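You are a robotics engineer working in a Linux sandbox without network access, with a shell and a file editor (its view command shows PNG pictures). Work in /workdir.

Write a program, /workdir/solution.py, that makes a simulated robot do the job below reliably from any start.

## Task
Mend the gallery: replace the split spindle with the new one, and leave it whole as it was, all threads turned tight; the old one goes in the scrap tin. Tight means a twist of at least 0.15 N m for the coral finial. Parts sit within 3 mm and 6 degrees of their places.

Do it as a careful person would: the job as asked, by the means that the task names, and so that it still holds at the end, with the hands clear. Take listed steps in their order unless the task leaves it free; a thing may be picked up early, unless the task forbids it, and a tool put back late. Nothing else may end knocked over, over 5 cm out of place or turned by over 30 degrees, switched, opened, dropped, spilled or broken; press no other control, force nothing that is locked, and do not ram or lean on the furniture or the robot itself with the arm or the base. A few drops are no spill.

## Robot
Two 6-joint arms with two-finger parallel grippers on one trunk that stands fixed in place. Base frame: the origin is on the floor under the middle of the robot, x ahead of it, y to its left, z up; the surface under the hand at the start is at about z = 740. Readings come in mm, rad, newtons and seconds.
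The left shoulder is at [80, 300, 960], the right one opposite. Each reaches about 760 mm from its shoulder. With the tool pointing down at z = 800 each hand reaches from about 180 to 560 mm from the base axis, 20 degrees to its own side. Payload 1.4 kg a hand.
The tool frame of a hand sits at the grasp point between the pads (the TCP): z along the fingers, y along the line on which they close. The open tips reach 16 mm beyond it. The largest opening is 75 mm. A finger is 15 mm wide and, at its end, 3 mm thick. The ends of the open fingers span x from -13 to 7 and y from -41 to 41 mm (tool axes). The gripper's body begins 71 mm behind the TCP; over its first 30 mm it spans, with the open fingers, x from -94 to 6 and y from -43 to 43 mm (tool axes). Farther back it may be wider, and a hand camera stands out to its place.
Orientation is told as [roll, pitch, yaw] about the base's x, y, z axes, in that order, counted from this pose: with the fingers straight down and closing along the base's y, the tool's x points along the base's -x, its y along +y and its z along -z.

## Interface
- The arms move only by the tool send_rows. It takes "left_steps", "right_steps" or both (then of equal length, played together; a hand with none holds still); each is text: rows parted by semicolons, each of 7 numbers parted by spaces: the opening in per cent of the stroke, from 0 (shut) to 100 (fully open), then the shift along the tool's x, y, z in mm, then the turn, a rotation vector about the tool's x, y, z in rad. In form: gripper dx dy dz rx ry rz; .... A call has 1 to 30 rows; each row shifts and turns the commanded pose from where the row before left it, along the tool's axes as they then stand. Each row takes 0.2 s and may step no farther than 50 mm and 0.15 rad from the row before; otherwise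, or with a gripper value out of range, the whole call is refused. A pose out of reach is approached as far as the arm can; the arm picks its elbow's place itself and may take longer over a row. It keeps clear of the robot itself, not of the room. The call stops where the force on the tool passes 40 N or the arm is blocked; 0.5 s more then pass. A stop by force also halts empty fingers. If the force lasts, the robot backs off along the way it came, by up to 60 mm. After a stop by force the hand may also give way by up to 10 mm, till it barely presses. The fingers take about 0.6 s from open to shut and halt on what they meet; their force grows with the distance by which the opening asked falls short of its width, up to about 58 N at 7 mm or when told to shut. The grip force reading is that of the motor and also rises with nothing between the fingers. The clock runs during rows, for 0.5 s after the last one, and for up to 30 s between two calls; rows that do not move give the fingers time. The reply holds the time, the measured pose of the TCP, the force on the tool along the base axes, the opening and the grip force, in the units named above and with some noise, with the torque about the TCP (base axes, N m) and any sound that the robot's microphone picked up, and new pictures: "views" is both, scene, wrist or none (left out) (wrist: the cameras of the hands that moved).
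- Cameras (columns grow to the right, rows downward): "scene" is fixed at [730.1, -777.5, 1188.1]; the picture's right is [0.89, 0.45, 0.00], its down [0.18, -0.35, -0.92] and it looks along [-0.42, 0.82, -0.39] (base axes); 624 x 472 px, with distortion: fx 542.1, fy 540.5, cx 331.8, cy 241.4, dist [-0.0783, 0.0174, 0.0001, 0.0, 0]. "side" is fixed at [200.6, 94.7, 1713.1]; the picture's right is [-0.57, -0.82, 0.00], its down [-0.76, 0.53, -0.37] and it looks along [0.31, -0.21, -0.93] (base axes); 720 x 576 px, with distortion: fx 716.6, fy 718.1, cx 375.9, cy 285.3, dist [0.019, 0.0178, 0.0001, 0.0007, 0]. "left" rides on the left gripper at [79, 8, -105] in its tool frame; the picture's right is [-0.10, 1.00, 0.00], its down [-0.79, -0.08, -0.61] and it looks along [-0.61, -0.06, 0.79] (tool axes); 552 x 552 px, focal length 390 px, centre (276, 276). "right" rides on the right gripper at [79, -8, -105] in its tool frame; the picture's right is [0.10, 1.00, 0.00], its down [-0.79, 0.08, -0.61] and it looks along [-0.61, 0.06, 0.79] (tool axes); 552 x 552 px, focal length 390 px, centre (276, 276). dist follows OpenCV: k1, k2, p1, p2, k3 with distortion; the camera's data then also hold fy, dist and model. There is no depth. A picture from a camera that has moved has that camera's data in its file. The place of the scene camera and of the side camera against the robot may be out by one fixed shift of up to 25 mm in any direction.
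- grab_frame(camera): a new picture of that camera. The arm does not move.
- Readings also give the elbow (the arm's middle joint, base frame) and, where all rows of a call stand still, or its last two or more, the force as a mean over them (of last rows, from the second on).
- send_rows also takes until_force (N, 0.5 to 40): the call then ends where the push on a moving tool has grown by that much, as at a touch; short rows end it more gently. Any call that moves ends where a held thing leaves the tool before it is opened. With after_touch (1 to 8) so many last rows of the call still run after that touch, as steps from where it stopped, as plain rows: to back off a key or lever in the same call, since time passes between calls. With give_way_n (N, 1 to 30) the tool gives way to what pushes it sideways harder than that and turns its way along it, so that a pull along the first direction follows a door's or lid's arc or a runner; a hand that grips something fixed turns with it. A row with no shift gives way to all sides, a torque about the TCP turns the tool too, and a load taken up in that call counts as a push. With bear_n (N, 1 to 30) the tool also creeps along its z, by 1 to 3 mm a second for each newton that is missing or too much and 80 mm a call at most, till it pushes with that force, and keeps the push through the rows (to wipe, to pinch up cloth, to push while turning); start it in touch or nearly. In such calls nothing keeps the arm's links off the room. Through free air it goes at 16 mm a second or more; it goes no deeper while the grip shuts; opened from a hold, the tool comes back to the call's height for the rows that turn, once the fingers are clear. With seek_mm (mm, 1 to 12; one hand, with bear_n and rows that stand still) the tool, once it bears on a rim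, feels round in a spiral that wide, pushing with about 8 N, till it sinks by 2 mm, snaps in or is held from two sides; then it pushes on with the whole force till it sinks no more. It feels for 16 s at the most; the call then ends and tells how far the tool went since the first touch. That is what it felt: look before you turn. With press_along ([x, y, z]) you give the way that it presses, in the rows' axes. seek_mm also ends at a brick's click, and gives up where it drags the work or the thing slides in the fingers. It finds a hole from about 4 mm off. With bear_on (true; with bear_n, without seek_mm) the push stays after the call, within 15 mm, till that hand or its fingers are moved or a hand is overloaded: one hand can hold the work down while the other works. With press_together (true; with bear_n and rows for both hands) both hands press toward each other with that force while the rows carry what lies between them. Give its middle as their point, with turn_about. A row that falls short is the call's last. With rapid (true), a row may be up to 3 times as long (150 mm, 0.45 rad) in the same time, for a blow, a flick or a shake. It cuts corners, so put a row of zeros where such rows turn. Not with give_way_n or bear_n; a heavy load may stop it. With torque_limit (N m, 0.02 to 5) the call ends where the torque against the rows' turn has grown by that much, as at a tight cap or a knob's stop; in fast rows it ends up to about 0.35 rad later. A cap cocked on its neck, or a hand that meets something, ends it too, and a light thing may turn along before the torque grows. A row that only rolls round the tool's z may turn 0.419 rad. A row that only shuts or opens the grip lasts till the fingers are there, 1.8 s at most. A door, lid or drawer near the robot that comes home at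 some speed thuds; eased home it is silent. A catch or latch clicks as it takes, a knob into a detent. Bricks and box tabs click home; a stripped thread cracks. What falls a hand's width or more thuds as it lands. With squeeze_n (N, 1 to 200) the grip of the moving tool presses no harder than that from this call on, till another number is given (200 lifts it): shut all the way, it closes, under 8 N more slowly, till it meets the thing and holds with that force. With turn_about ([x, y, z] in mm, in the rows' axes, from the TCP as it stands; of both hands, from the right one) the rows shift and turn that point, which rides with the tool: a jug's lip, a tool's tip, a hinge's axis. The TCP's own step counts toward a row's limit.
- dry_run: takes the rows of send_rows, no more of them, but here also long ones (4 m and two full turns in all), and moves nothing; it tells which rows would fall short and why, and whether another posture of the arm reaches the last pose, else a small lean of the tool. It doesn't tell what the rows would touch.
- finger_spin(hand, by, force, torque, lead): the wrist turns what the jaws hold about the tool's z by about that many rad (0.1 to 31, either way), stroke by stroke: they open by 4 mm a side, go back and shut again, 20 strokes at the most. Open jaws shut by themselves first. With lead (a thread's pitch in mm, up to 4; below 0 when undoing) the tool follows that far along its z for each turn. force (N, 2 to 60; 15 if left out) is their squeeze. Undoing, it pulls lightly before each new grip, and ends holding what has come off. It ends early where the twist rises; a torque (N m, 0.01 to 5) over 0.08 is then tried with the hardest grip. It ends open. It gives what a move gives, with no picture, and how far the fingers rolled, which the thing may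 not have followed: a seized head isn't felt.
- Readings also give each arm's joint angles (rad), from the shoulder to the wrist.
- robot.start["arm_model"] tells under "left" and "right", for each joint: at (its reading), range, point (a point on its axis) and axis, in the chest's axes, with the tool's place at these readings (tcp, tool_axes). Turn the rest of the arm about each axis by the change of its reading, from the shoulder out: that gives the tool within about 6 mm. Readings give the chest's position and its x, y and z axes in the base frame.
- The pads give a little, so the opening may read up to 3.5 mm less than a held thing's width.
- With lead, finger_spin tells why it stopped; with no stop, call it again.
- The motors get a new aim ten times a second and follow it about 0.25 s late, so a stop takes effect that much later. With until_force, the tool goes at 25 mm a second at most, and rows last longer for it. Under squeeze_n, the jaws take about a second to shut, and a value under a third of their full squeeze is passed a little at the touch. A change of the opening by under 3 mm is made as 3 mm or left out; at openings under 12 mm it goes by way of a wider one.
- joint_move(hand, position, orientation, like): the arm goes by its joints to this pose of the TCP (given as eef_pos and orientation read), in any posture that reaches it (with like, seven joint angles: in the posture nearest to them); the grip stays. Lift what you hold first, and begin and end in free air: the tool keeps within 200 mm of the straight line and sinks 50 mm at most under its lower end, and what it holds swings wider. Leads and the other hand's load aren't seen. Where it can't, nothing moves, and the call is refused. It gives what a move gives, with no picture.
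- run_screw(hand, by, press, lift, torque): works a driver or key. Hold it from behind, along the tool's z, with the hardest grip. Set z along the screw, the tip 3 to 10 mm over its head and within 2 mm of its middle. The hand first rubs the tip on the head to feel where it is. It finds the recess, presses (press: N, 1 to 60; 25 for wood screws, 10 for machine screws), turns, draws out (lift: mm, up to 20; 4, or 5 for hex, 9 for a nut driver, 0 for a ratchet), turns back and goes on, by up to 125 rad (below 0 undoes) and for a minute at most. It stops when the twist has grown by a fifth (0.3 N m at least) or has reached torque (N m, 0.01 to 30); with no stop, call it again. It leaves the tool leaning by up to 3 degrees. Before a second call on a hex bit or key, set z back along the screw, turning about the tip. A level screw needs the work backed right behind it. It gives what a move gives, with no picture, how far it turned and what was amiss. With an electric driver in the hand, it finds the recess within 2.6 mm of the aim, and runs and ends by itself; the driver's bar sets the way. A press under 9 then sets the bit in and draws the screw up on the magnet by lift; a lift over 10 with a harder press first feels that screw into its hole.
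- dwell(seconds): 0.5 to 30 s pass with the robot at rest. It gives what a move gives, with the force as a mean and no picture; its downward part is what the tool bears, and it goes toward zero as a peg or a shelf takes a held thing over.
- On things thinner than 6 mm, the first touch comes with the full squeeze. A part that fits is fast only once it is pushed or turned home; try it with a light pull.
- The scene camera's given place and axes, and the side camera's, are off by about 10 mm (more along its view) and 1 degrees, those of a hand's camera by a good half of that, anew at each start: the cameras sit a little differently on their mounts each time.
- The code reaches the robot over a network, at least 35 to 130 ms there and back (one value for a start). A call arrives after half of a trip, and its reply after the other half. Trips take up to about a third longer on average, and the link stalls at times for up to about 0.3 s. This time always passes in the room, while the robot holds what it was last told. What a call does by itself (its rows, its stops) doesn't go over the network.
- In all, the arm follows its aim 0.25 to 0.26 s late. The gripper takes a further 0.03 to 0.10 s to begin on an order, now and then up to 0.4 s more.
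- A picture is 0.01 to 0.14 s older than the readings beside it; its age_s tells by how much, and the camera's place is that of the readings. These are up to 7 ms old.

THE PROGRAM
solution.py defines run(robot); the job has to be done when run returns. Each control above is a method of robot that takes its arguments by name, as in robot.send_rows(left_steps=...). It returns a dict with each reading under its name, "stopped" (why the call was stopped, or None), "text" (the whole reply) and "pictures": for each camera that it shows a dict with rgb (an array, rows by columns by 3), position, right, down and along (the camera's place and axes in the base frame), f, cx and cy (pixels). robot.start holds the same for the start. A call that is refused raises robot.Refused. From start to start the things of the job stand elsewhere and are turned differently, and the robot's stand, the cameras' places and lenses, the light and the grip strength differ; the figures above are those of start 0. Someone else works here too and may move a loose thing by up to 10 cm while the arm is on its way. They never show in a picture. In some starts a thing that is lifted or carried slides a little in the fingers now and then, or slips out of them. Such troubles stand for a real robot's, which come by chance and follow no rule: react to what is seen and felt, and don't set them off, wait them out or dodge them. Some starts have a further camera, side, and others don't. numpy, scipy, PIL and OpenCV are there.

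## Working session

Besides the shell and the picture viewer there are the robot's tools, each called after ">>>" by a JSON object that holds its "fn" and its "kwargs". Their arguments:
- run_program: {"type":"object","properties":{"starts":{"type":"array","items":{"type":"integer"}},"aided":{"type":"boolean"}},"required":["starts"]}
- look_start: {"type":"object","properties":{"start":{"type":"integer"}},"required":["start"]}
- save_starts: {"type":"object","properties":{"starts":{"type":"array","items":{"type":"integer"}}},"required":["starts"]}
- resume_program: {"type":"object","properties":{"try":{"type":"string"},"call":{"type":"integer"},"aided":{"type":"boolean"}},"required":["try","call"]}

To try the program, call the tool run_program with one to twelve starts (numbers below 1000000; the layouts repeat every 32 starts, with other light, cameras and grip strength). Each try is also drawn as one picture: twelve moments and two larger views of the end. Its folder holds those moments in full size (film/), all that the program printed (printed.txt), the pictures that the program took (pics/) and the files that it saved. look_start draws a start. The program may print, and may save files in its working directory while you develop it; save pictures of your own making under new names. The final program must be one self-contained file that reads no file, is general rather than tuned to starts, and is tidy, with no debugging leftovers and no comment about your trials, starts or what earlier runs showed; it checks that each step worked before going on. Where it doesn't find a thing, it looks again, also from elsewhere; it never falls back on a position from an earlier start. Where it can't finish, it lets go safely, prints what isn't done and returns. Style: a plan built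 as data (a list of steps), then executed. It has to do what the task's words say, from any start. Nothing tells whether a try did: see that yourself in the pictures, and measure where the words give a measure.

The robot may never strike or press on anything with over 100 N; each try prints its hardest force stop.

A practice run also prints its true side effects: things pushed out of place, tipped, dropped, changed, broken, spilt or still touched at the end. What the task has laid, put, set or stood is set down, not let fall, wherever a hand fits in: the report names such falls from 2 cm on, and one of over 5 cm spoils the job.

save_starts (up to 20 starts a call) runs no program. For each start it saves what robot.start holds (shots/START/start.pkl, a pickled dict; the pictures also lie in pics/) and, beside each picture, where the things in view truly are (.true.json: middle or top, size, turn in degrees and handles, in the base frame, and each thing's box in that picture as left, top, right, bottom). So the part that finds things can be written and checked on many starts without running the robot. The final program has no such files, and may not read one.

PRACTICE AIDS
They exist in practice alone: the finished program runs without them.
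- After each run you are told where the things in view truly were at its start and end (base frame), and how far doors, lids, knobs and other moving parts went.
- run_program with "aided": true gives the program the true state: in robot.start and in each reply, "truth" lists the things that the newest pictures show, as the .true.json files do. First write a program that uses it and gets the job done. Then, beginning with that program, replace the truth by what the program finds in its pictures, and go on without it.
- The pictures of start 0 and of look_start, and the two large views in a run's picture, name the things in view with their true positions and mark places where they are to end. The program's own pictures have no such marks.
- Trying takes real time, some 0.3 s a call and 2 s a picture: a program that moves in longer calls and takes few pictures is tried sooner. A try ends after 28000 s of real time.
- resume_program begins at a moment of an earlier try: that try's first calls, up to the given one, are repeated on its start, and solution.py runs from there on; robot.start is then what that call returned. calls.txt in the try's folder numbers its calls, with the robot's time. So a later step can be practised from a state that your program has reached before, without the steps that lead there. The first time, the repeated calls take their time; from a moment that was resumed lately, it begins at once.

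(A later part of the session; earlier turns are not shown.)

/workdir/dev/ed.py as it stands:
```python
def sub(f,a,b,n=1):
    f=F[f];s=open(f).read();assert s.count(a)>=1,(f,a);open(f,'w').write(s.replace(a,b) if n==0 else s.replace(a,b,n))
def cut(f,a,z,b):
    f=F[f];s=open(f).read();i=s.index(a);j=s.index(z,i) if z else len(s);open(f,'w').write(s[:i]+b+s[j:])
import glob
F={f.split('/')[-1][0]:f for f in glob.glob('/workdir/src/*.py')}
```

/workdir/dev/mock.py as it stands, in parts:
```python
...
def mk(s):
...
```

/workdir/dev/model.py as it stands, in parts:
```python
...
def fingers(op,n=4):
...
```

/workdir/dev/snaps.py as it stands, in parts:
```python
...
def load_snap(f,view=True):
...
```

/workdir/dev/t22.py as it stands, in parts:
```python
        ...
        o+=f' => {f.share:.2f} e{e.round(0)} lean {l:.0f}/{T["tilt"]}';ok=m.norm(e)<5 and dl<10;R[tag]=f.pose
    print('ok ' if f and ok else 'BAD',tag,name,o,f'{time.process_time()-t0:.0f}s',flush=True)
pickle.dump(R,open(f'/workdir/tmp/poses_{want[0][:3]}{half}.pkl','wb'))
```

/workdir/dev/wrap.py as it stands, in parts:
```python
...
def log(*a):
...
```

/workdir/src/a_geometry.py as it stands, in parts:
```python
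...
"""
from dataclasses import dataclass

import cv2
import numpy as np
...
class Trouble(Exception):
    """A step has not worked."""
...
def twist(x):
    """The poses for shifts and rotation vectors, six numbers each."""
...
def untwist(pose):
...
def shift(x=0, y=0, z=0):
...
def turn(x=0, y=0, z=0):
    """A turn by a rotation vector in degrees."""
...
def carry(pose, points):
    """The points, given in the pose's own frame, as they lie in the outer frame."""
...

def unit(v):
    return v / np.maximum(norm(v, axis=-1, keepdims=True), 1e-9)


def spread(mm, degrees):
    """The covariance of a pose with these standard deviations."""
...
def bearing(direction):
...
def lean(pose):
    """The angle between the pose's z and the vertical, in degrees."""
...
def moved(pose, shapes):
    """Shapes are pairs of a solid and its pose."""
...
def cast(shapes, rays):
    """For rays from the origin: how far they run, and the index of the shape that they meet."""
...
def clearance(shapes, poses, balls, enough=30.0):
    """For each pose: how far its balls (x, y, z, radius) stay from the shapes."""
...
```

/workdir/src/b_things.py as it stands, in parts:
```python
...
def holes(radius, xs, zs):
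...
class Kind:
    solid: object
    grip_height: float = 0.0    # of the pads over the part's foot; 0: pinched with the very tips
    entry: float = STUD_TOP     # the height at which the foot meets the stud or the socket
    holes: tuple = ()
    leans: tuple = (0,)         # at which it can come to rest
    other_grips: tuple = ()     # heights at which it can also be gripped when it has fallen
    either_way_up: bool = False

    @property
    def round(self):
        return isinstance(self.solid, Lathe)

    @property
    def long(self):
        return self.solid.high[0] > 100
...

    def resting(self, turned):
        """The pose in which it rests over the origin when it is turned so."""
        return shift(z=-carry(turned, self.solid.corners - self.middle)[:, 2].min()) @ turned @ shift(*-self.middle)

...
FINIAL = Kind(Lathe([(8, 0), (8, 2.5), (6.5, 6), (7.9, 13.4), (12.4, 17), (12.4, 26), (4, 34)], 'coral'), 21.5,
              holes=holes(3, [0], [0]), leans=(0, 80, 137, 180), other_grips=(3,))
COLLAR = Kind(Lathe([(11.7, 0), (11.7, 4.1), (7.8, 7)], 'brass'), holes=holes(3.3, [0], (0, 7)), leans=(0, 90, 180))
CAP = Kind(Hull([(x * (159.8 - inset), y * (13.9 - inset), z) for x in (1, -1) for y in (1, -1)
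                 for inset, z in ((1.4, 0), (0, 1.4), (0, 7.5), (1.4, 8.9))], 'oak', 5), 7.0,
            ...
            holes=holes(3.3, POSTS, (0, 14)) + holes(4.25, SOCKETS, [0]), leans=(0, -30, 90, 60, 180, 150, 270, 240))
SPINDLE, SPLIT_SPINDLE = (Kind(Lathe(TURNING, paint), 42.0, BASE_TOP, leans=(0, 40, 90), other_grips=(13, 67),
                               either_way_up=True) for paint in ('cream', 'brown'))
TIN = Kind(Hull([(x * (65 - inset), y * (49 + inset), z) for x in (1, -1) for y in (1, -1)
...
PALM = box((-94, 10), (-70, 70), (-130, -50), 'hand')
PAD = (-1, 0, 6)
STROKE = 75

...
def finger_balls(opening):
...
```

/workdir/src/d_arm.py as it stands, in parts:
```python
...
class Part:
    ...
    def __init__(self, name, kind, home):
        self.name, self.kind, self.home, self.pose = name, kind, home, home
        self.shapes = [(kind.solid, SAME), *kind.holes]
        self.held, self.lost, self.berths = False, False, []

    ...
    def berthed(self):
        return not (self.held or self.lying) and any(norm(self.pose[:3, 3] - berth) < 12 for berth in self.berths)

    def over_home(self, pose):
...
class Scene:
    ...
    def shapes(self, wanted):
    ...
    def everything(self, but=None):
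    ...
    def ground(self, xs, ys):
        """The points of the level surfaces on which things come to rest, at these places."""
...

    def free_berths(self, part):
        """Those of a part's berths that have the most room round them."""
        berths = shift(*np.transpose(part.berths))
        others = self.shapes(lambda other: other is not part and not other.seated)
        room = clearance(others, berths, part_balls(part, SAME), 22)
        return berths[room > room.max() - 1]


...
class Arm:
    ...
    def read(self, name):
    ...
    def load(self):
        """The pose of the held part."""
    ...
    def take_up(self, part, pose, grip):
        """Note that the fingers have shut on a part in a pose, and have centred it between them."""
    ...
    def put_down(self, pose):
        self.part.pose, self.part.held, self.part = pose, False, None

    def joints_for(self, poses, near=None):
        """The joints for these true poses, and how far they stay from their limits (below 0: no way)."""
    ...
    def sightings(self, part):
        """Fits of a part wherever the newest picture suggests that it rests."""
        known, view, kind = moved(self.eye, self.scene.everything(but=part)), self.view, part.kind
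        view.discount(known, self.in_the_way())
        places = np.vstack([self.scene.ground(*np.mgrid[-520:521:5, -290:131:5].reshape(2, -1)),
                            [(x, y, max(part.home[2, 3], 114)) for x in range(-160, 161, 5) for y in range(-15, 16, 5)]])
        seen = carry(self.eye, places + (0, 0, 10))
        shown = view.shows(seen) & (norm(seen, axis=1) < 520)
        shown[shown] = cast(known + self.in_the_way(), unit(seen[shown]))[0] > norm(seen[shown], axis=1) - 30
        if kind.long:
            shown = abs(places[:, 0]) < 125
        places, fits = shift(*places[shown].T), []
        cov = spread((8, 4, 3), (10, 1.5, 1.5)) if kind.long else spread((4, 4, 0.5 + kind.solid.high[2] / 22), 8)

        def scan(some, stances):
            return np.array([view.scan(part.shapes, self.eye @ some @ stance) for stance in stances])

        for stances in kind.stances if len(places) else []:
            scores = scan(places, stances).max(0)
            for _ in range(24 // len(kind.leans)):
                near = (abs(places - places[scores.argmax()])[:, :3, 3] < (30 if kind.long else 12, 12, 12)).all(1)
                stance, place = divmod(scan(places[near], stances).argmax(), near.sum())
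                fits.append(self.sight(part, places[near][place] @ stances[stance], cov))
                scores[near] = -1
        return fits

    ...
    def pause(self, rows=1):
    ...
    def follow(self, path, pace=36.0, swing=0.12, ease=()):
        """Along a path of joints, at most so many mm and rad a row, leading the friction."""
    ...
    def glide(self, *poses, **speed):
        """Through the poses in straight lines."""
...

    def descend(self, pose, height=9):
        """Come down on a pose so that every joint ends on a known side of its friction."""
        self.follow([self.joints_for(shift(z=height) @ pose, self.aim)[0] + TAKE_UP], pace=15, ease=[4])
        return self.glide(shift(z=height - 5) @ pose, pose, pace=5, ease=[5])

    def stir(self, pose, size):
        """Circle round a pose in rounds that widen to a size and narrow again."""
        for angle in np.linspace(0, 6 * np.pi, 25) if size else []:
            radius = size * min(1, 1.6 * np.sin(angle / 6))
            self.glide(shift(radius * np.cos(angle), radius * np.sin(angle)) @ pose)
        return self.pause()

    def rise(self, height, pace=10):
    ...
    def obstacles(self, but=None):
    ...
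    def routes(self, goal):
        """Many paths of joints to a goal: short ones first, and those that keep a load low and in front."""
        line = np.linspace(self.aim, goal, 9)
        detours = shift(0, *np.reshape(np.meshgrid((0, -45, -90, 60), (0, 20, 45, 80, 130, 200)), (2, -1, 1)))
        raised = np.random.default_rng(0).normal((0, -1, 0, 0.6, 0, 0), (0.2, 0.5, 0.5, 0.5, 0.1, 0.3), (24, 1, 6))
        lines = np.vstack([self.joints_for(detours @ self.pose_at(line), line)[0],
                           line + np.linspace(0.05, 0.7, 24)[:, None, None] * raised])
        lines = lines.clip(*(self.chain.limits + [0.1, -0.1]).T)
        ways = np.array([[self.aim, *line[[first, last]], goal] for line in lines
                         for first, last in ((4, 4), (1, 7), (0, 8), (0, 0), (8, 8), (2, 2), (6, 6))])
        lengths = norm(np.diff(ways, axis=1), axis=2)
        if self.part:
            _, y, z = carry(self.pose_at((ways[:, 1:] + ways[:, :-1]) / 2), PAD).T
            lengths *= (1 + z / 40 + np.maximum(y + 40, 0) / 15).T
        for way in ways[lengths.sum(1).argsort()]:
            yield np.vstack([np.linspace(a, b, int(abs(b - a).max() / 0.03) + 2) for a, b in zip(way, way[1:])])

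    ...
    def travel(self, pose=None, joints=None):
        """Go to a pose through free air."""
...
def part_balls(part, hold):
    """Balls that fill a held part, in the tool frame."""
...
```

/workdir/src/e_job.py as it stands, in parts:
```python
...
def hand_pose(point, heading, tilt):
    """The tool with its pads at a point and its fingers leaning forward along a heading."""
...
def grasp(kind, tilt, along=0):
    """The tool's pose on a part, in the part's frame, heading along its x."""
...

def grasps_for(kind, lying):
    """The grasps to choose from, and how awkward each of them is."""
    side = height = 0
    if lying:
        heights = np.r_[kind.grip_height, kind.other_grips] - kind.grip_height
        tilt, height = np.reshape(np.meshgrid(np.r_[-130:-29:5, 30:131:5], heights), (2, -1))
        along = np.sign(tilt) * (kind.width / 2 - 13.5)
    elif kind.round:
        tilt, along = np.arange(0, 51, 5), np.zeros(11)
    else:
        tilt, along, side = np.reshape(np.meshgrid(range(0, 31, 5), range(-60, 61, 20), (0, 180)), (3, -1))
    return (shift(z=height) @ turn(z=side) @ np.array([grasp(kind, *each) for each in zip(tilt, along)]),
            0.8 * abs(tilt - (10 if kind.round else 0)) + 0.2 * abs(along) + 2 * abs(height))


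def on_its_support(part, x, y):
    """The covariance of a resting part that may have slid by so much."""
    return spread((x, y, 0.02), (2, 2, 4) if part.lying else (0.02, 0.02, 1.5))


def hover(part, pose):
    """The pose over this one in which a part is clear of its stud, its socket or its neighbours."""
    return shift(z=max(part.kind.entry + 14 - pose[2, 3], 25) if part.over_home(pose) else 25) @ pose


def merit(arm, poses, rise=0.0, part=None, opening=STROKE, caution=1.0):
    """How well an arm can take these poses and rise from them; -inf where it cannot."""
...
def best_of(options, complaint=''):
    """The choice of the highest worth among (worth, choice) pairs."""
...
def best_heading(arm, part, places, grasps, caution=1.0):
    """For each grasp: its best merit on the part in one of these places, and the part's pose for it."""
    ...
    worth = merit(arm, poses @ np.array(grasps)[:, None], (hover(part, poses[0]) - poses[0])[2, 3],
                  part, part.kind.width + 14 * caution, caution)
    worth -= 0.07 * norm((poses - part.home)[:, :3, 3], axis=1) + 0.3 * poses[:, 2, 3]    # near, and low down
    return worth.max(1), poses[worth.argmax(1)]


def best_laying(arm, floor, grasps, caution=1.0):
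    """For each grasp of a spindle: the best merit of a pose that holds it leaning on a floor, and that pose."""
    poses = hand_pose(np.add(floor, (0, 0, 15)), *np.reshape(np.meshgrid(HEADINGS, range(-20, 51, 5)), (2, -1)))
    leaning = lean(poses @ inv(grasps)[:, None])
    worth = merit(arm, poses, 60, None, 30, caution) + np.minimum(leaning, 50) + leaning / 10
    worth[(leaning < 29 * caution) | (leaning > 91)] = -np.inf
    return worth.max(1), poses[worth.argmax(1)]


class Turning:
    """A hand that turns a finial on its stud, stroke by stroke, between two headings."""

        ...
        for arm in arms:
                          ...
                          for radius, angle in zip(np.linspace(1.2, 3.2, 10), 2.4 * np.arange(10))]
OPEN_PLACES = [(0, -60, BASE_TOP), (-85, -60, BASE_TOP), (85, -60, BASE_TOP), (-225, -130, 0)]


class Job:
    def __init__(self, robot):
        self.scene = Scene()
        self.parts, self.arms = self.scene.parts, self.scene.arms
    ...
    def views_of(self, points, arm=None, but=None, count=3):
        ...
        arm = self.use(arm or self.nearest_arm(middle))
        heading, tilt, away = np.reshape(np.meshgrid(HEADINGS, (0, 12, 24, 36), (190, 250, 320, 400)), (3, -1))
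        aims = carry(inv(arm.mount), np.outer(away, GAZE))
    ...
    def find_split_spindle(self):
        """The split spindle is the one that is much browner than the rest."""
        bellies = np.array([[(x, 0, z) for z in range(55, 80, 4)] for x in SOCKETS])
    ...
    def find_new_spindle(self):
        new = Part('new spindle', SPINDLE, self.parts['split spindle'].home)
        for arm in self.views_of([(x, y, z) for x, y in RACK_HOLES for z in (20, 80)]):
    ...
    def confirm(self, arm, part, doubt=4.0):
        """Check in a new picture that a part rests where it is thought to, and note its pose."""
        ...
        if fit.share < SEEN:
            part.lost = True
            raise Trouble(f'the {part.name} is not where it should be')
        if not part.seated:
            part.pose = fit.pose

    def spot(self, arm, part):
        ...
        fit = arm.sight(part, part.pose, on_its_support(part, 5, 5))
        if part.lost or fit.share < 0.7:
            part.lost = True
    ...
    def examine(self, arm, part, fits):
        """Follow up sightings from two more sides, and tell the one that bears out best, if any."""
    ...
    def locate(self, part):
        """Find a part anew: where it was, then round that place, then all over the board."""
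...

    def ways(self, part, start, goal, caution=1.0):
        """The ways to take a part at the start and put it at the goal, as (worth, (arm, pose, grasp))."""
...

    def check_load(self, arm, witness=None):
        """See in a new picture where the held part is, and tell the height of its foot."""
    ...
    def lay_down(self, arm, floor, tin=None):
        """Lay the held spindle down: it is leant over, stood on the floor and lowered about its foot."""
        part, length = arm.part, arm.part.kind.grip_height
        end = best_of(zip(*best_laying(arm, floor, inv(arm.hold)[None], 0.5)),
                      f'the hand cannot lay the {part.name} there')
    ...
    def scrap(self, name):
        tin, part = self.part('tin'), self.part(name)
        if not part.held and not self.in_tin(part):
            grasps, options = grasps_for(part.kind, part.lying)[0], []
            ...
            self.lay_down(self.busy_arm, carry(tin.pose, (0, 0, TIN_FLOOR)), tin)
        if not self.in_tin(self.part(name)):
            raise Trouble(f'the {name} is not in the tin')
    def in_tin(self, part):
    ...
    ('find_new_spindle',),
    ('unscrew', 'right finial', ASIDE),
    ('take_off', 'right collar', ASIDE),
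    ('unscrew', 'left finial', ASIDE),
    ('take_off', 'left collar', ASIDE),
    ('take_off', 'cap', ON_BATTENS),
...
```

```bash
cd /workdir; cp -r src tmp/src_v5; cd dev; cat > /tmp/e1.py <<'EOF'
from ed import *
# ---- kinds
sub('b','''    def resting(self, turned):''','''    def about_middle(self, turned):
        return shift(*self.middle) @ turned @ shift(*-self.middle)

    def span(self, grip):
        """Its width between the fingers."""
        return np.ptp(self.solid.corners @ grip[:3, 1])

    def resting(self, turned):''')
sub('b',"leans=(0, 80, 137, 180), other_grips=(3,))","leans=(0, 80, 137, 180), girdles=(21.5,))")
sub('b',"holes=holes(3.3, [0], (0, 7)), leans=(0, 90, 180))","\n              holes=holes(3.3, [0], (0, 7)), leans=(0, 90, 180), girdles=(2,))")
sub('b',"'brass'), \n","'brass'),\n")
sub('b',"other_grips=(13, 67),","girdles=(42, 13, 67),")
sub('b',"    other_grips: tuple = ()     # heights at which it can also be gripped when it has fallen","    girdles: tuple = ()         # the heights at which it can be gripped from all sides")
sub('b',"PAD = (-1, 0, 6)\n","PAD, FINGERTIP = (-1, 0, 6), (1, 0, 12.5)\n")
# ---- parts
sub('d',"self.held, self.lost, self.berths = False, False, []","self.held = self.lost = self.astray = False\n        self.berths = []")
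sub('d',"return not (self.held or self.lying) and any(","return not (self.held or self.astray) and any(")
sub('d','''        self.part.pose, self.part.held, self.part = pose, False, None''','''        self.part.pose, self.part.held, self.part.astray, self.part = pose, False, False, None''')
sub('d','''    def free_berths(self, part):
        """Those of a part's berths that have the most room round them."""
        berths = shift(*np.transpose(part.berths))
        others = self.shapes(lambda other: other is not part and not other.seated)
        room = clearance(others, berths, part_balls(part, SAME), 22)
        return berths[room > room.max() - 1]
''','''    def settled(self, part, seen):
        """The pose of a part as it was seen, but set in its home or level on the ground if it nearly is so."""
        kind = part.kind
        if kind.either_way_up and lean(seen) > 90:
            seen = seen @ kind.about_middle(turn(x=180))
        ends = [(x, 0, 0) for x in POSTS] if kind.long else [(0, 0, 0), kind.middle]
        if abs(carry(seen, ends) - carry(part.home, ends)).max() < 2:
            return part.home
        up = seen[:3, :3] @ np.round(seen[2, :3])
        level = twist(np.r_[0, 0, 0, np.cross(up, (0, 0, 1))]) @ shift(*-seen[:3, 3]) @ seen
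        x, y, z = carry(seen, kind.middle)
        level = shift(*self.ground([x], [y])[0]) @ kind.resting(level)
        flat = up[2] > 0.98 * norm(up) and (kind.long or abs(seen[2, 2]) > 0.9)
        return level if flat and abs(carry(level, kind.middle)[2] - z) < 2.5 else seen

    def roomiest(self, part, poses):
        """Those of these poses of a part that have the most room round them."""
        others = self.shapes(lambda other: other is not part and not other.seated)
        room = clearance(others, poses, part_balls(part, SAME), 22)
        return poses[room > room.max() - 1]

    def free_berths(self, part):
        return self.roomiest(part, shift(*np.transpose(part.berths)))
''')
sub('d',"spread((8, 4, 3), (10, 1.5, 1.5)) if kind.long","spread((8, 4, 4), (10, 2.5, 1.5)) if kind.long")
# ---- grasps
cut('e','def grasps_for(','def on_its_support','''def plain_grasps(kind):
    """The grasps on a part that stands upright, and how awkward each of them is."""
    if kind.round:
        tilt, along, side = np.arange(0, 51, 5), np.zeros(11), 0
    else:
        tilt, along, side = grid(range(0, 31, 5), range(-60, 61, 20), (0, 180))
    return (turn(z=side) @ np.array([grasp(kind, *each) for each in zip(tilt, along)]),
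            0.8 * abs(tilt - 10 * kind.round) + 0.2 * abs(along))


def any_grasps(part):
    """The grasps on a part that has fallen, and how awkward each of them is."""
    kind = part.kind
    if kind.round:
        tilt, height, shallow = grid(range(-180, 180, 10), kind.girdles, (0, 0.6, 1) if kind.grip_height else [1])
        grasps = hand_pose((0, 0, height), 0, tilt) @ shift(*np.outer(np.subtract(PAD, FINGERTIP), shallow))
        return grasps, 0.4 * abs(height - kind.girdles[0]) + 15 * shallow ** 2
    roll = 90 * round(np.degrees(np.arctan2(*part.pose[2, 1:3])) / 90)
    tilt, along, side = grid(range(-30, 51, 10), range(-150, 151, 15), (0, 180))
    low = np.ptp(carry(turn(x=roll), kind.solid.corners)[:, 2]) / 2
    grasps = shift(*kind.middle) @ turn(x=-roll) @ hand_pose((along, 0, max(11 - low, 3)), side, tilt)
    return grasps, 0.2 * abs(tilt) + 0.2 * abs(along)


''')
sub('a','''def unit(v):''','''def grid(*values):
    """All combinations of the values, as one array for each."""
    return np.reshape(np.meshgrid(*values), (len(values), -1))


def unit(v):''')
sub('d',"shift(0, *np.reshape(np.meshgrid((0, -45, -90, 60), (0, 20, 45, 80, 130, 200)), (2, -1, 1)))","shift(0, *grid((0, -45, -90, 60), (0, 20, 45, 80, 130, 200)))[:, None]")
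sub('e',"*np.reshape(np.meshgrid(HEADINGS, range(-20, 51, 5)), (2, -1)))","*grid(HEADINGS, range(-20, 51, 5)))")
sub('e',"np.reshape(np.meshgrid(HEADINGS, (0, 12, 24, 36), (190, 250, 320, 400)), (3, -1))","grid(HEADINGS, (0, 12, 24, 36), (190, 250, 320, 400))")
sub('e','''    return spread((x, y, 0.02), (2, 2, 4) if part.lying else (0.02, 0.02, 1.5))''','''    if abs(part.pose[2, :3]).max() > 0.9999:
        return spread((x, y, 0.02), (0.02, 0.02, 1.5))
    return spread((x, y, 0.7), 1.5 if part.lying else 0.7)''')
sub('e','''    return shift(z=max(part.kind.entry + 14 - pose[2, 3], 25) if part.over_home(pose) else 25) @ pose''',
'''    threaded = part.over_home(pose) or pose[2, 3] > POST_TOP - 10
    return shift(z=max(part.kind.entry + 14 - pose[2, 3], 25) if threaded else 25) @ pose''')
sub('e',"part, part.kind.width + 14 * caution, caution)\n    worth -=","part, part.kind.span(grasps[0]) + 14 * caution, caution)\n    worth -=")
sub('e','''    worth[(leaning < 29 * caution) | (leaning > 91)] = -np.inf
''','''    worth[(leaning < 29 * caution) | (leaning > 91)] = -np.inf
    worth[abs(carry(grasps, PAD)[:, 2] - SPINDLE.grip_height) > 9 / caution] = -np.inf
''')
sub('e','''class Turning:''','''def way_out(arm, part, grip):
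    """The steepest way in which the hand can lift a part freely, as the shift for each mm of height."""
    if not part.astray or hover(part, part.pose)[2, 3] > part.kind.entry + 13 > POST_TOP or part.over_home(part.pose):
        return np.array([0, 0, 1])
    slant, angle = grid((0, 0.3, 0.6, 1, 1.5), np.radians(range(0, 360, 30)))
    ways = np.c_[slant * np.cos(angle), slant * np.sin(angle), np.ones(len(slant))]
    balls = np.vstack([HAND_BALLS, finger_balls(arm.opening), part_balls(part, inv(grip))])
    room = clearance(arm.obstacles(but=part), shift(*np.multiply.outer(ways.T, (12, 18, 25, 35))) @ part.pose @ grip, balls)
    return ways[np.argmax(np.minimum(room.min(1), 2.5) - slant)]


class Turning:''')
# ---- job
sub('e','''            part.lost = True
            fit = self.examine(arm, part, [fit] + arm.sightings(part))
        if fit and fit.sure:
            log('  spot', part.name, untwist(fit.pose) * [1, 1, 1, 57, 57, 57], fit.share)
            part.pose, part.lost = fit.pose, False''','''            part.lost = part.astray = True
            fit = self.examine(arm, part, [fit] + arm.sightings(part))
        if fit:
            part.pose, part.lost = self.scene.settled(part, fit.pose), False
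            log('  spot', part.name, carry(part.pose, part.kind.middle), lean(part.pose), untwist(fit.pose) * [1, 1, 1, 57, 57, 57], fit.share)''')
sub('e',"if part.lost or fit.share < 0.7:","if part.lost or not fit.sure or fit.share < 0.7:")
cut('e','    def ways(self','    def check_load','''    def takings(self, part, grasps, awkward, caution):
        """For each arm that can take a part: the arm, and the worths, the part's poses and the grasps."""
        poses = [part.pose]
        if part.lying and part.kind.round and part.kind.either_way_up:
            poses.append(part.pose @ part.kind.about_middle(turn(x=180)))
        for arm in self.arms:
            worth, turned = best_heading(arm, part, poses, grasps, caution)
            some = worth > -np.inf
            if some.any():
                yield arm, (worth - awkward + 4 * arm.at_work)[some], turned[some], grasps[some]

    def fetch(self, part, goal, judge=best_heading):
        """Take a part with the arm and the grasp that serve best for a move to the goal."""
        for _ in range(5):
            if part.held:
                return self.busy_arm
            choice = any_grasps(part) if part.lying and part.kind.entry == BASE_TOP else plain_grasps(part.kind)
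            for caution in CAUTIONS:
                options = [(each, (arm, *way)) for arm, worth, poses, grasps in self.takings(part, *choice, caution)
                           for each, *way in zip(worth + judge(arm, part, goal, grasps)[0], poses, grasps)
                           if each > -np.inf]
                if options:
                    return self.take(part, *best_of(options), caution)
            if not (self.turn_up(part) or self.drag(part)):
                break
            self.locate(part)
        raise Trouble(f'no hand can move the {part.name}')

    def turn_up(self, part):
        """Put a part that rests awkwardly in an open place, as nearly upright as can be; tell whether a grasp fits."""
        kind, caution = part.kind, CAUTIONS[-1]
        takings = list(self.takings(part, *any_grasps(part), caution))
        places = shift(*np.transpose(OPEN_PLACES[:2] if kind.long else OPEN_PLACES[1:]))[:, None]
        places = (places @ turn(z=range(0, 360, 180 if kind.long else 15))).reshape(-1, 1, 4, 4)
        for angle in [90] if kind.entry == BASE_TOP else range(0, 121, 10):
            leans = [kind.resting(turn(x=way) if kind.long else turn(y=way)) for way in {angle, -angle}]
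            stages, options = self.scene.roomiest(part, (places @ leans).reshape(-1, 4, 4)), []
            for arm, worth, poses, grasps in takings:
                there = merit(arm, shift(z=2) @ stages @ grasps[:, None], 25, part, kind.span(grasps[0]) + 8, caution)
                options += [(each, (arm, stages[index], way)) for each, index, *way
                            in zip(worth + there.max(1), there.argmax(1), poses, grasps) if each > -np.inf]
            if options:
                arm, stage, way = best_of(options)
                log('  turn up', arm.side, angle, stage[:3, 3])
                self.take(part, arm, *way, caution)
                arm.travel(shift(z=25) @ stage @ way[1])
                self.check_load(arm)
                drop = carry(arm.load, kind.solid.corners)[:, 2].min() - carry(stage, kind.solid.corners)[:, 2].min()
                arm.descend(shift(z=-drop) @ arm.pose).go()
                arm.put_down(arm.load)
                arm.grip(arm.span + 14).pause(3).rise(45).go()
                part.lost = True
                return True
        return False

    def drag(self, part):
        """Draw a part to where a grasp fits, with the shut fingertips pressed on it; tell whether there is a way."""
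        start, balls = part.pose, part_balls(part, SAME)
        above = carry(start, part.kind.middle) + (0, 0, 100)
        top = above - (0, 0, cast(moved(shift(*-above) @ start, part.shapes), np.array([(0, 0, -1.0)]))[0][0])
        poses = hand_pose(top, *grid(HEADINGS, range(0, 51, 10))) @ shift(*np.subtract(PAD, (FINGER_EDGE, 0, FINGER[0][0])))
        for way in shift(*np.transpose(DRAGS)):
            part.pose = way @ start
            before, after = clearance(self.scene.everything(but=part), np.array([start, part.pose]), balls)
            helps = after > before - 3 and any(self.takings(part, *any_grasps(part), 1.0))
            part.pose = start
            options = [(each, (arm, pose)) for arm in self.arms
                       for each, pose in zip(merit(arm, np.array([poses, way @ poses]), 20, part, 0).min(0), poses)
                       if each > -np.inf]
            if helps and options:
                arm, pose = best_of(options)
                log('  drag', arm.side, way[:3, 3])
                self.use(arm).travel(shift(z=25) @ pose)
                self.confirm(arm, part)
                pressed = shift(z=-9) @ shift(*(part.pose - start)[:3, 3]) @ pose
                arm.grip(0).descend(pressed, 18).glide(way @ pressed, pace=3).pause().go()
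                arm.rise(40).grip(STROKE).go()
                part.pose, part.lost = way @ start, True
                return True
        return False

    def take(self, part, arm, pose, grip, caution=1.0):
        """Grip a part and lift it clear."""
        if part.seated:
            grip = inv(part.pose) @ pose @ grip
        else:
            part.pose = pose
        span, allowance = part.kind.span(grip), np.zeros(3)
        self.use(arm).opening = span + 14 * caution
        up = way_out(arm, part, grip)
        arm.travel(shift(*up * (35 if part.lying else part.kind.headroom)) @ part.pose @ grip)
        self.confirm(arm, part)
        for _ in range(4):
            arm.descend(shift(*allowance) @ part.pose @ grip, up=up).go()
            self.confirm(arm, part, 1.0)
            miss = (arm.pose - part.pose @ grip)[:3, 3]
            if (abs(miss) < (1.3, 1.3, 1.6 if part.kind.grip_height else 0.9)).all():
                break
            allowance -= (0.4, 0.4, 0.7) * miss.clip(-4, 4)
        least, most = (0.6 * span - 1, span + 5) if part.astray else (span - 3.4, span + 1)
        arm.grip(least - 3).go(squeeze_n=200)
        if not (least < arm.read('opening') < most and arm.read('gripper_force') > 4):
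            part.lost = True
            raise Trouble(f'the fingers have missed the {part.name}')
        arm.take_up(part, part.pose, grip)
        self.lift(arm, shift(*25 * up[:2]) @ part.pose)
        self.check_load(arm)
        return arm

    def lift(self, arm, pose):
        """Draw the held part up till it is clear over a pose, and work it loose if it catches."""
        aim = hover(arm.part, pose) @ inv(arm.hold)
        for size in (0, 4):
            arm.glide(aim, pace=6, ease=[4]).stir(aim, size).go()
            if (aim - arm.pose)[2, 3] < 9:
                return
        raise Trouble(f'the {arm.part.name} is stuck')

''')
cut('d','    def descend(','    def stir','''    def descend(self, pose, height=9, up=(0, 0, 1)):
        """Come down on a pose so that every joint ends on a known side of its friction."""
        first, second = shift(*np.outer(up, (height, height - 5))) @ pose
        self.follow([self.joints_for(first, self.aim)[0] + TAKE_UP], pace=15, ease=[4])
        return self.glide(second, pose, pace=5, ease=[5])

''')
sub('e','def best_laying(arm, floor, grasps, caution=1.0):','def best_laying(arm, part, floor, grasps, caution=1.0):')
sub('e','merit(arm, poses, 60, None, 30, caution)','merit(arm, poses, 60, part, 30, caution)')
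sub('e','SPINDLE.grip_height) > 9','part.kind.grip_height) > 9')
sub('e','best_laying(arm, floor, inv(arm.hold)[None], 0.5)','best_laying(arm, part, floor, inv(arm.hold)[None], 0.5)')
cut('e','''        if not part.held and not self.in_tin(part):''','''        if not self.in_tin(self.part(name)):''','''        floor = carry(tin.pose, (0, 0, TIN_FLOOR))
        if part.held or not self.in_tin(part) or any(self.takings(part, *any_grasps(part), 1.0)):
            self.lay_down(self.fetch(part, floor, best_laying), floor, tin)
''')
cut('e','OPEN_PLACES = ','\n\nclass Job','''CAUTIONS = (1.0, 0.55)    # the shares of the usual room and reserve of reach that will do
OPEN_PLACES = [(0, -185, 8), (0, -74, BASE_TOP), (-110, -74, BASE_TOP), (110, -74, BASE_TOP), (-170, -170, 0), (165, -170, 0)]
DRAGS = [(0, -35), (0, -50), (50, 0), (-50, 0)]
''')
EOF
PYTHONPATH=. python3 /tmp/e1.py || exit
cat > t24.py <<'EOF'
"""offline: can the recorded drops be picked and righted? t24.py names half"""
from snaps import *
R={**pickle.load(open('/workdir/tmp/poses_fin0.pkl','rb')),**pickle.load(open('/workdir/tmp/poses_fin1.pkl','rb'))}
want,half=sys.argv[1].split(','),int(sys.argv[2])
class Done(Exception): pass
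def ht(a,P):
    y=P[:3,1];h=np.degrees(np.arctan2(-y[0],y[1]));return f"{a.side[0]}{h:.0f}/{np.degrees(np.arctan2(-P[2,0],-P[2,2])):.0f}/{np.degrees(np.arcsin(P[2,1])):.0f}"
def take(s,part,arm,pose,grip,caution=1.):
    part.pose=pose;arm.opening=part.kind.span(grip)+14*caution;up=m.way_out(arm,part,grip)
    out.append(f'take {ht(arm,pose@grip)} c{caution} @{m.carry(grip,m.PAD).round().astype(int)}'+(f' up{up[:2].round(1)}' if abs(up[:2]).max()>0 else ''));S.grip=grip;S.arm=arm
    if S.stage: raise Done
m.Job.take=take
def lg(*a):
    if a[0]=='  turn up': S.stage=('up',a[2],sys._getframe(1).f_locals['stage'])
    if a[0]=='  drag': S.stage=('drag',a[2]);raise Done
m.log=lg
def topple(k,st):
    if k.long:
        r=np.degrees(np.arctan2(*st[2,1:3]));lim=np.degrees(np.arctan2(k.width,k.solid.high[2]));r2=0 if abs(r)<lim else np.sign(r)*90 if abs(r)<180-lim else 180
        return m.shift(*m.carry(st,k.middle)[:2],m.carry(st,k.solid.corners)[:,2].min())@k.resting(m.turn(z=m.bearing(st[:,0]))@m.turn(x=r2))
    l=m.lean(st);l2={m.FINIAL:0 if l<21 else 80 if l<110 else 137,m.COLLAR:0 if l<74 else 90 if l<92 else 180}.get(k,90)
    return m.shift(*m.carry(st,k.middle)[:2],m.carry(st,k.solid.corners)[:,2].min())@k.resting(m.turn(z=m.bearing(st[:,2]))@m.turn(y=l2))
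for i,(tag,name,fs) in enumerate(c for c in cases() if any(w in c[1] or w==c[0] for w in want)):
    if half<2 and i%2!=half or tag not in R: continue
    job,arm,part,x=load_snap(fs[-1],False);t0=time.process_time()
    for n,p in job.parts.items():
        p.lost=False
        if p is part or p.seated or n=='tin': continue
        p.pose=m.shift(*{'right finial':(265,-140,0),'right collar':(330,-140,0),'left finial':(-330,-170,0),'left collar':(-380,-170,0),'cap':m.ON_BATTENS[0],'rail':m.ON_CAP[0],'new spindle':(265,-20,4),'split spindle':(-300,20,-60)}[n])
    part.pose=job.scene.settled(part,R[tag]);part.astray=True;out=[tag,name,m.carry(part.pose,part.kind.middle).round().astype(int),'L%.0f'%m.lean(part.pose),'h%.0f'%m.bearing(part.pose[:,0 if part.kind.long else 2])];ok=False
    for k in range(5):
        S.stage=None
        try:
            if 'split' in name: job.fetch(part,m.carry(job.parts['tin'].pose,(0,0,4)),m.best_laying)
            else: job.fetch(part,part.home)
            ok=True;break
        except Done:
            if S.stage[0]=='drag': part.pose=m.shift(*S.stage[1])@part.pose;out.append(f'DRAG{S.stage[1][:2]}')
            else: st=S.stage[2];out.append(f'UP{S.stage[1]} {ht(S.arm,st@S.grip)} {st[:2,3].round()};');part.pose=topple(part.kind,st)
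        except m.Trouble as e: break
    if not ok or len(out)>6 or 'c1.0' not in out[-1] or len(sys.argv)>3: print('ok ' if ok else 'BAD',*out,f'{time.process_time()-t0:.0f}s',flush=True)
    else: print('plain')
EOF
cat > par.sh <<'EOF'
#!/bin/bash
export OMP_NUM_THREADS=1; timeout 570 python3 $1 $2 0 $3 > /tmp/g0.txt 2>&1 & timeout 570 python3 $1 $2 1 $3 > /tmp/g1.txt 2>&1; wait
cat /tmp/g0.txt /tmp/g1.txt | grep -c ^plain; cat /tmp/g0.txt /tmp/g1.txt | grep -v ^plain | tr -s ' '
EOF
chmod +x par.sh; ./par.sh t24.py finial,collar
```

```text
48
ok 256:43 right finial [ 143 -151 17] L180 h128 take r15/50/0 c0.55 @[ 4 0 16] UP70 r-135/-60/0 [-121. -85.]; take r-135/10/0 c0.55 @[ 0 0 22] UP10 r-135/-60/0 [-112. -76.]; take r120/25/0 c1.0 @[ 0 0 22] 5s
ok 256:91 left finial [-183 -91 16] L137 h-28 take r141/8/-10 c0.55 @[ 4 0 16] UP70 r-135/-60/0 [-121. -85.]; take r-135/10/0 c0.55 @[ 0 0 22] UP10 r-135/-60/0 [-112. -76.]; take r120/35/0 c1.0 @[ 0 0 22] 5s
ok 257:68 left finial [-63 -64 55] L136 h4 take l-15/-39/17 c0.55 @[-4 0 22] UP30 l60/70/0 [106. -81.]; take r63/20/15 c0.55 @[-4 0 22] UP30 r135/70/0 [-104. -80.]; take l-48/20/15 c0.55 @[ 4 0 22] UP0 l-90/-60/0 [110. -74.]; take l-60/10/0 c1.0 @[ 0 0 22] 6s
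ok 258:31 right collar [224 -52 3] L180 h-60 take r105/40/-0 c0.55 @[ 3 0 -4] up[-0.2 -0.3] UP90 r-15/-50/0 [113. -75.]; take r165/-10/-30 c0.55 @[-6 0 5] UP20 r60/60/0 [-111. -75.]; take r-135/5/0 c1.0 @[ 2 0 11] 1s
ok 260:40 right collar [183 -62 3] L180 h-177 take r150/40/0 c0.55 @[ 3 0 -4] UP90 r-30/-50/0 [113. -76.]; take r150/0/-30 c0.55 @[-6 0 4] UP30 r105/60/0 [110. -76.]; take l60/35/0 c1.0 @[-1 0 13] 2s
ok 262:24 right finial [ 168 -157 12] L90 h121 take r121/-10/-2 c0.55 @[-4 0 23] UP10 r150/70/0 [-107. -75.]; take r-120/5/0 c1.0 @[ 0 0 22] 1s
ok 263:104 left collar [-186 -42 3] L180 h-24 take l142/-30/-0 c0.55 @[-5 0 -3] UP90 l30/60/0 [107. -76.]; take r30/-10/30 c0.55 @[-6 0 5] UP20 r150/60/0 [-109. -75.]; take r90/25/0 c1.0 @[ 0 0 12] 2s
ok 264:49 right collar [ 101 -114 3] L180 h-46 take r63/40/-0 c0.55 @[ 3 0 -4] up[1.5 0. ] UP80 r-135/-60/0 [-112. -76.]; take r-135/10/0 c0.55 @[7 0 1] UP30 r-135/-50/0 [-111. -75.]; take r105/30/0 c1.0 @[ 0 0 13] 2s
ok 264:78 left collar [-171 -29 3] L180 h-51 take l153/-30/0 c0.55 @[-5 0 -3] up[-0.3 0. ] UP90 l30/60/0 [107. -76.]; take r30/-10/30 c0.55 @[-6 0 5] UP20 r60/60/0 [-111. -75.]; take l90/30/0 c1.0 @[ 0 0 13] 2s
BAD 269:48 right collar [175 -40 3] L180 h-163 1s
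ok 269:73 left finial [-222 -104 17] L180 h117 take l150/-40/-0 c0.55 @[-6 0 18] UP80 l30/60/0 [ 96. -82.]; take r36/-8/29 c0.55 @[-5 0 26] UP0 r150/70/0 [-110. -74.]; take l90/25/0 c1.0 @[ 0 0 22] 7s
ok 279:101 left collar [-181 -24 3] L0 h48 take l45/45/-0 c0.55 @[-2 0 13] 0s
ok 256:51 right collar [181 -66 3] L0 h83 take r147/35/0 c0.55 @[-1 0 13] up[0.3 0. ] 0s
ok 257:36 right finial [226 -56 15] L137 h9 take r-22/-24/26 c0.55 @[-7 0 20] UP60 r105/60/0 [ 4. -88.]; take l-75/20/0 c0.55 @[ 0 0 22] UP0 l-90/-60/0 [110. -74.]; take l45/30/0 c1.0 @[ 0 0 22] 3s
ok 258:25 right finial [249 -84 12] L75 h150 take r-34/4/14 c0.55 @[ 0 0 22] UP10 r-135/-60/0 [-112. -76.]; take r120/25/0 c1.0 @[ 0 0 22] 1s
ok 258:52 left finial [-197 -158 13] L74 h68 take l54/1/-40 c0.55 @[-5 0 26] UP0 l30/70/0 [110. -74.]; take r60/25/0 c1.0 @[ 0 0 22] 1s
ok 259:24 right finial [234 -90 13] L89 h-105 take r75/39/-10 c0.55 @[ 4 0 23] up[0. 1.] UP10 r-150/-40/0 [107. -75.]; take r90/25/0 c1.0 @[ 0 0 22] 1s
ok 260:31 right finial [ 216 -142 12] L74 h39 take r49/-1/32 c0.55 @[-5 0 26] UP0 r135/70/0 [-110. -74.]; take r105/45/0 c1.0 @[ 0 0 22] 1s
BAD 262:30 right collar [167 -28 3] L0 h63 0s
ok 262:53 left finial [-214 -149 15] L137 h-134 take l23/41/-19 c0.55 @[ 6 0 18] UP60 l135/-40/0 [-180. -160.]; take r135/0/0 c0.55 @[ 4 0 21] UP20 r-15/-60/0 [116. -76.]; take l45/35/0 c1.0 @[ 0 0 22] 4s
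ok 263:24 right finial [185 -54 17] L0 h12 take r133/35/0 c0.55 @[ 0 0 22] 0s
BAD 263:52 right collar [258 137 5] L96 h-78 1s
ok 264:24 right finial [ 294 -159 15] L137 h71 take r64/-27/7 c0.55 @[-7 0 21] up[0.2 0.3] UP40 r60/70/0 [-115. -83.]; take r-120/10/0 c0.55 @[ 0 0 22] UP10 r-135/-60/0 [-112. -76.]; take r135/30/0 c1.0 @[ 0 0 22] 3s
ok 264:69 left finial [-193 -119 12] L75 h58 take l64/-4/19 c0.55 @[-3 0 24] up[-0.3 0. ] UP10 l45/60/0 [ -2. -76.]; take l45/30/0 c1.0 @[ 0 0 22] 2s
ok 269:24 right finial [ 163 -149 12] L77 h69 take r73/-16/19 c0.55 @[-3 0 24] UP0 r150/60/0 [-110. -74.]; take r135/30/0 c1.0 @[ 0 0 22] 1s
ok 279:33 right finial [152 -32 52] L74 h-90 take r83/43/24 c0.55 @[ 0 0 22] UP0 r15/-30/0 [ 165. -170.]; take r-15/20/0 c1.0 @[ 0 0 22] 1s
ok 279:80 left finial [-180 -100 15] L136 h-36 take r122/40/-20 c0.55 @[ 6 0 18] up[-0.3 -0.2] UP40 r-135/-60/0 [-118. -82.]; take r-135/10/0 c0.55 @[ 0 0 22] UP10 r-135/-60/0 [-112. -76.]; take r120/30/0 c1.0 @[ 0 0 22] 4s
```

```bash
cd /workdir/dev; cat > /tmp/e1.py <<'EOF'
from ed import *
sub('b',"    either_way_up: bool = False","    releases: tuple = ((0, 15, 30, 42), (90, 70, 110))    # leans from which it settles upright; on its side\n    either_way_up: bool = False")
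sub('b',"girdles=(21.5,))","girdles=(21.5,),\n              releases=((0, 9), (80, 60, 95)))")
sub('b',"girdles=(2,))","girdles=(2,),\n              releases=((0, 20, 40, 55, 65), (85,)))")
sub('b',"                               either_way_up=True) for","                               releases=((90,),), either_way_up=True) for")
cut('e','''        kind, caution = part.kind, CAUTIONS[-1]''','''                arm.travel(shift(z=25) @ stage''','''        kind = part.kind
        takings = {caution: list(self.takings(part, *any_grasps(part), caution)) for caution in CAUTIONS}
        places = shift(*np.transpose(OPEN_PLACES[:2] if kind.long else OPEN_PLACES[1:]))[:, None]
        places = (places @ turn(z=range(0, 360, 180 if kind.long else 15))).reshape(-1, 1, 4, 4)
        for angles, caution_there, caution in product(kind.releases, CAUTIONS, CAUTIONS):
            leans = [kind.resting(turn(x=angle) if kind.long else turn(y=angle)) for angle in np.outer(angles, (1, -1)).flat]
            stages, options = self.scene.roomiest(part, (places @ leans).reshape(-1, 4, 4)), []
            for arm, worth, poses, grasps in takings[caution]:
                there = merit(arm, shift(z=1) @ stages @ grasps[:, None], 25, part, kind.span(grasps[0]) + 8, caution_there)
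                there -= 0.3 * abs(lean(stages) - angles[0]) + 0.03 * norm((stages - part.pose)[:, :3, 3], axis=1)
                options += [(each, (arm, stages[index], way)) for each, index, *way
                            in zip(worth + there.max(1), there.argmax(1), poses, grasps) if each > -np.inf]
            if options:
                arm, stage, way = best_of(options)
                log('  turn up', arm.side, lean(stage).round(), stage[:3, 3], caution, caution_there)
                self.take(part, arm, *way, caution)
''')
sub('a','from dataclasses import dataclass\n','from dataclasses import dataclass\nfrom itertools import product\n')
sub('e','''                yield arm, (worth - awkward + 4 * arm.at_work)[some]''','''                yield arm, (worth - awkward + 4 * arm.at_work - 40 * abs(turned @ grasps)[:, 2, 1])[some]''')
EOF
PYTHONPATH=. python3 /tmp/e1.py || exit
python3 -c "
from mock import *
j=mk(0);print(j.arms[0].chain.limits)"; ./par.sh t24.py cap,rail,spindle v
```

```text
[[-2.58  3.02]
 [-1.54  2.06]
 [ 0.44  3.05]
 [-1.54  1.54]
 [ 0.03  3.11]
 [-2.06  2.06]]
0
BAD 256:125 cap [ -8 -118 9] L20 h1 1s
ok 256:141 split spindle [-84 -22 46] L89 h-175 take r5/9/-0 c0.55 @[ 4 0 12] UP90.0 r-165/10/0 [-39. -84.]; take l15/40/0 c1.0 @[-4 0 40] 12s
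BAD 257:91 cap [ 10 -28 49] L23 h-1 1s
ok 257:104 rail [ 4 -143 15] L0 h-0 take l-0/10/0 c1.0 @[60 0 14] up[0. 1.] 0s
ok 257:119 split spindle [-200 -18 6] L90 h142 take l142/-10/15 c0.55 @[ 6 0 39] up[ 0.2 -0.3] 5s
ok 258:82 cap [ 0 0 118] L0 h0 take r180/15/0 c1.0 @[0 0 7] 0s
BAD 258:95 rail [ -12 -120 14] L122 h-0 1s
ok 258:110 new spindle [170 -74 37] L29 h166 take r-1/-31/-7 c1.0 @[ 4 0 43] UP90.0 r60/30/0 [ 20. -39.]; take r60/50/0 c1.0 @[ 3 0 44] 7s
BAD 259:102 rail [ 17 -112 11] L90 h1 take r1/-10/-0 c1.0 @[150 3 7] up[0.3 0. ] UP90.0 r-0/-10/0 [ 0. -67.]; take l-0/-0/0 c1.0 @[0 3 7] UP110.0 l-0/-0/20 [ 0. -67.]; take l-0/-0/0 c1.0 @[0 3 7] UP110.0 l-0/-0/20 [ 0. -67.]; take l-0/-0/0 c1.0 @[0 3 7] UP110.0 l-0/-0/20 [ 0. -67.]; take l-0/-0/0 c1.0 @[0 3 7] UP110.0 l-0/-0/20 [ 0. -67.]; 8s
ok 259:118 new spindle [213 -77 8] L89 h-138 take r42/29/1 c0.55 @[ 4 0 68] 5s
ok 260:84 rail [ 1 -138 24] L0 h-0 take l-0/10/-0 c1.0 @[ 0 0 14] 0s
ok 260:100 new spindle [259 -94 8] L90 h-83 take r97/40/5 c1.0 @[ 6 0 45] up[0.5 0.9] UP90.0 r75/40/0 [120. -35.]; take l75/50/0 c1.0 @[ 3 0 44] 14s
ok 262:90 rail [ -8 -129 15] L0 h0 DRAG[50. 0.] take r-180/-10/0 c1.0 @[135 0 11] up[0.3 0.1] UP15.0 r180/-10/-15 [ 0. -72.]; take r180/15/0 c1.0 @[ 0 0 14] 2s
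ok 262:105 split spindle [-258 -115 7] L89 h-120 take l60/-1/3 c1.0 @[ 4 0 41] 2s
BAD 263:110 cap [ -1 -152 19] L89 h5 take r-175/0/-1 c1.0 @[ 0 -3 4] UP110.0 r180/-0/20 [ 0. -189.]; 3s
ok 264:90 rail [ -12 -114 12] L2 h-1 DRAG[50. 0.] take r-1/2/-1 c1.0 @[135 0 11] up[0.3 0.1] UP15.0 r180/-0/-15 [ 0. -72.]; take r180/-0/0 c1.0 @[ 0 0 14] 2s
ok 264:105 new spindle [-19 -62 47] L89 h-2 take r178/39/-13 c0.55 @[ 6 0 70] 5s
BAD 269:110 rail [ -13 -117 11] L90 h0 take r-180/-0/-0 c0.55 @[ 0 -3 7] UP70.0 r180/0/-20 [ 0. -81.]; take r180/-0/0 c1.0 @[ 0 -3 7] UP70.0 r180/0/-20 [ 0. -81.]; take r180/-0/0 c1.0 @[ 0 -3 7] UP70.0 r180/0/-20 [ 0. -81.]; take r180/-0/0 c1.0 @[ 0 -3 7] UP70.0 r180/0/-20 [ 0. -81.]; take r180/-0/0 c1.0 @[ 0 -3 7] UP70.0 r180/0/-20 [ 0. -81.]; 8s
ok 269:125 new spindle [225 -91 7] L90 h57 take r57/30/-0 c1.0 @[ 4 0 68] up[-0.9 0.5] 3s
ok 279:116 rail [ -1 -37 59] L4 h-1 take r-1/4/-0 c1.0 @[ 0 0 14] 0s
BAD 279:132 new spindle [ 22 124 -5] L89 h21 12s
BAD 256:132 rail [ -6 -47 47] L180 h-2 DRAG[ 0. -35.] DRAG[ 0. -35.] DRAG[ 0. -35.] DRAG[ 0. -35.] DRAG[ 0. -35.] 12s
ok 256:148 new spindle [ 44 -70 58] L68 h88 take r89/-8/3 c1.0 @[-5 0 72] 3s
ok 257:97 rail [ -1 -149 15] L1 h-0 take l-0/5/-1 c1.0 @[ 0 0 14] 0s
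BAD 257:111 rail [ 11 -118 13] L31 h-0 1s
BAD 257:126 new spindle [ 67 -102 19] L90 h-180 17s
BAD 258:88 cap [ 4 -33 44] L0 h1 DRAG[ 0. -35.] take l1/50/0 c1.0 @[-150 0 11] UP0.0 l-0/50/0 [ 0. -74.]; take l-0/50/0 c1.0 @[-150 0 11] UP0.0 l-0/50/0 [ 0. -74.]; take l-0/50/0 c1.0 @[-150 0 11] UP0.0 l-0/50/0 [ 0. -74.]; take l-0/50/0 c1.0 @[-150 0 11] UP0.0 l-0/50/0 [ 0. -74.]; 1s
ok 258:103 split spindle [-309 56 10] L90 h22 take l22/40/-1 c0.55 @[ 6 0 45] up[-0.3 -0.5] 4s
BAD 259:95 cap [ 0 -40 45] L3 h2 take l-178/-30/3 c1.0 @[-150 0 11] UP0.0 l180/-30/0 [ 0. -74.]; take l180/-30/0 c1.0 @[-150 0 11] UP0.0 l180/-30/0 [ 0. -74.]; take l180/-30/0 c1.0 @[-150 0 11] UP0.0 l180/-30/0 [ 0. -74.]; take l180/-30/0 c1.0 @[-150 0 11] UP0.0 l180/-30/0 [ 0. -74.]; take l180/-30/0 c1.0 @[-150 0 11] UP0.0 l180/-30/0 [ 0. -74.]; 2s
ok 259:111 split spindle [-100 -12 52] L78 h-57 take l-54/-8/16 c1.0 @[ 0 0 67] up[-0.2 -0.3] UP90.0 l-15/-20/0 [-149. -64.]; take l-15/0/0 c1.0 @[ 0 0 42] 13s
BAD 260:77 cap [ 3 -36 49] L23 h-4 1s
BAD 260:91 split spindle [-185 119 -5] L89 h180 12s
BAD 262:83 cap [-17 -73 47] L21 h0 take l0/0/21 c1.0 @[-135 0 11] UP15.0 l-0/-0/15 [ 0. -73.]; take r180/50/0 c1.0 @[150 0 11] UP0.0 r180/50/0 [ 0. -74.]; take r180/50/0 c1.0 @[150 0 11] UP0.0 r180/50/0 [ 0. -74.]; take r180/50/0 c1.0 @[150 0 11] UP0.0 r180/50/0 [ 0. -74.]; take r180/50/0 c1.0 @[150 0 11] UP0.0 r180/50/0 [ 0. -74.]; 2s
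BAD 262:98 rail [ -18 -116 11] L90 h0 take r-180/-0/-0 c0.55 @[0 3 7] UP110.0 r180/0/-20 [ 0. -67.]; take r180/-0/0 c1.0 @[0 3 7] UP110.0 r180/0/-20 [ 0. -67.]; take r180/-0/0 c1.0 @[0 3 7] UP110.0 r180/0/-20 [ 0. -67.]; take r180/-0/0 c1.0 @[0 3 7] UP110.0 r180/0/-20 [ 0. -67.]; take r180/-0/0 c1.0 @[0 3 7] UP110.0 r180/0/-20 [ 0. -67.]; 9s
ok 262:113 new spindle [-46 -19 48] L90 h-47 take r133/40/3 c1.0 @[ 4 0 69] 2s
BAD 264:84 cap [ 0 -37 44] L0 h-0 take l180/-30/0 c0.55 @[-150 0 11] up[-0.3 0.1] UP15.0 l180/-30/15 [ 0. -75.]; take l-0/50/0 c1.0 @[-150 0 11] UP0.0 l-0/50/0 [ 0. -74.]; take l-0/50/0 c1.0 @[-150 0 11] UP0.0 l-0/50/0 [ 0. -74.]; take l-0/50/0 c1.0 @[-150 0 11] UP0.0 l-0/50/0 [ 0. -74.]; take l-0/50/0 c1.0 @[-150 0 11] UP0.0 l-0/50/0 [ 0. -74.]; 2s
ok 264:98 split spindle [-188 -105 7] L89 h-79 take l101/19/-1 c1.0 @[ 4 0 42] 3s
BAD 269:104 cap [-16 -48 48] L2 h0 take l0/48/-0 c1.0 @[-150 0 11] UP0.0 l-0/50/0 [ 0. -74.]; take r180/50/0 c1.0 @[150 0 11] UP0.0 r180/50/0 [ 0. -74.]; take r180/50/0 c1.0 @[150 0 11] UP0.0 r180/50/0 [ 0. -74.]; take r180/50/0 c1.0 @[150 0 11] UP0.0 r180/50/0 [ 0. -74.]; take r180/50/0 c1.0 @[150 0 11] UP0.0 r180/50/0 [ 0. -74.]; 2s
BAD 279:107 cap [ -5 -116 9] L20 h2 1s
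ok 279:124 split spindle [-62 96 7] L89 h-87 take r93/19/-6 c0.55 @[-4 0 13] up[ 1.3 -0.8] UP90.0 r120/20/0 [ -90. -109.]; take r120/40/0 c1.0 @[-4 0 40] 13s
```

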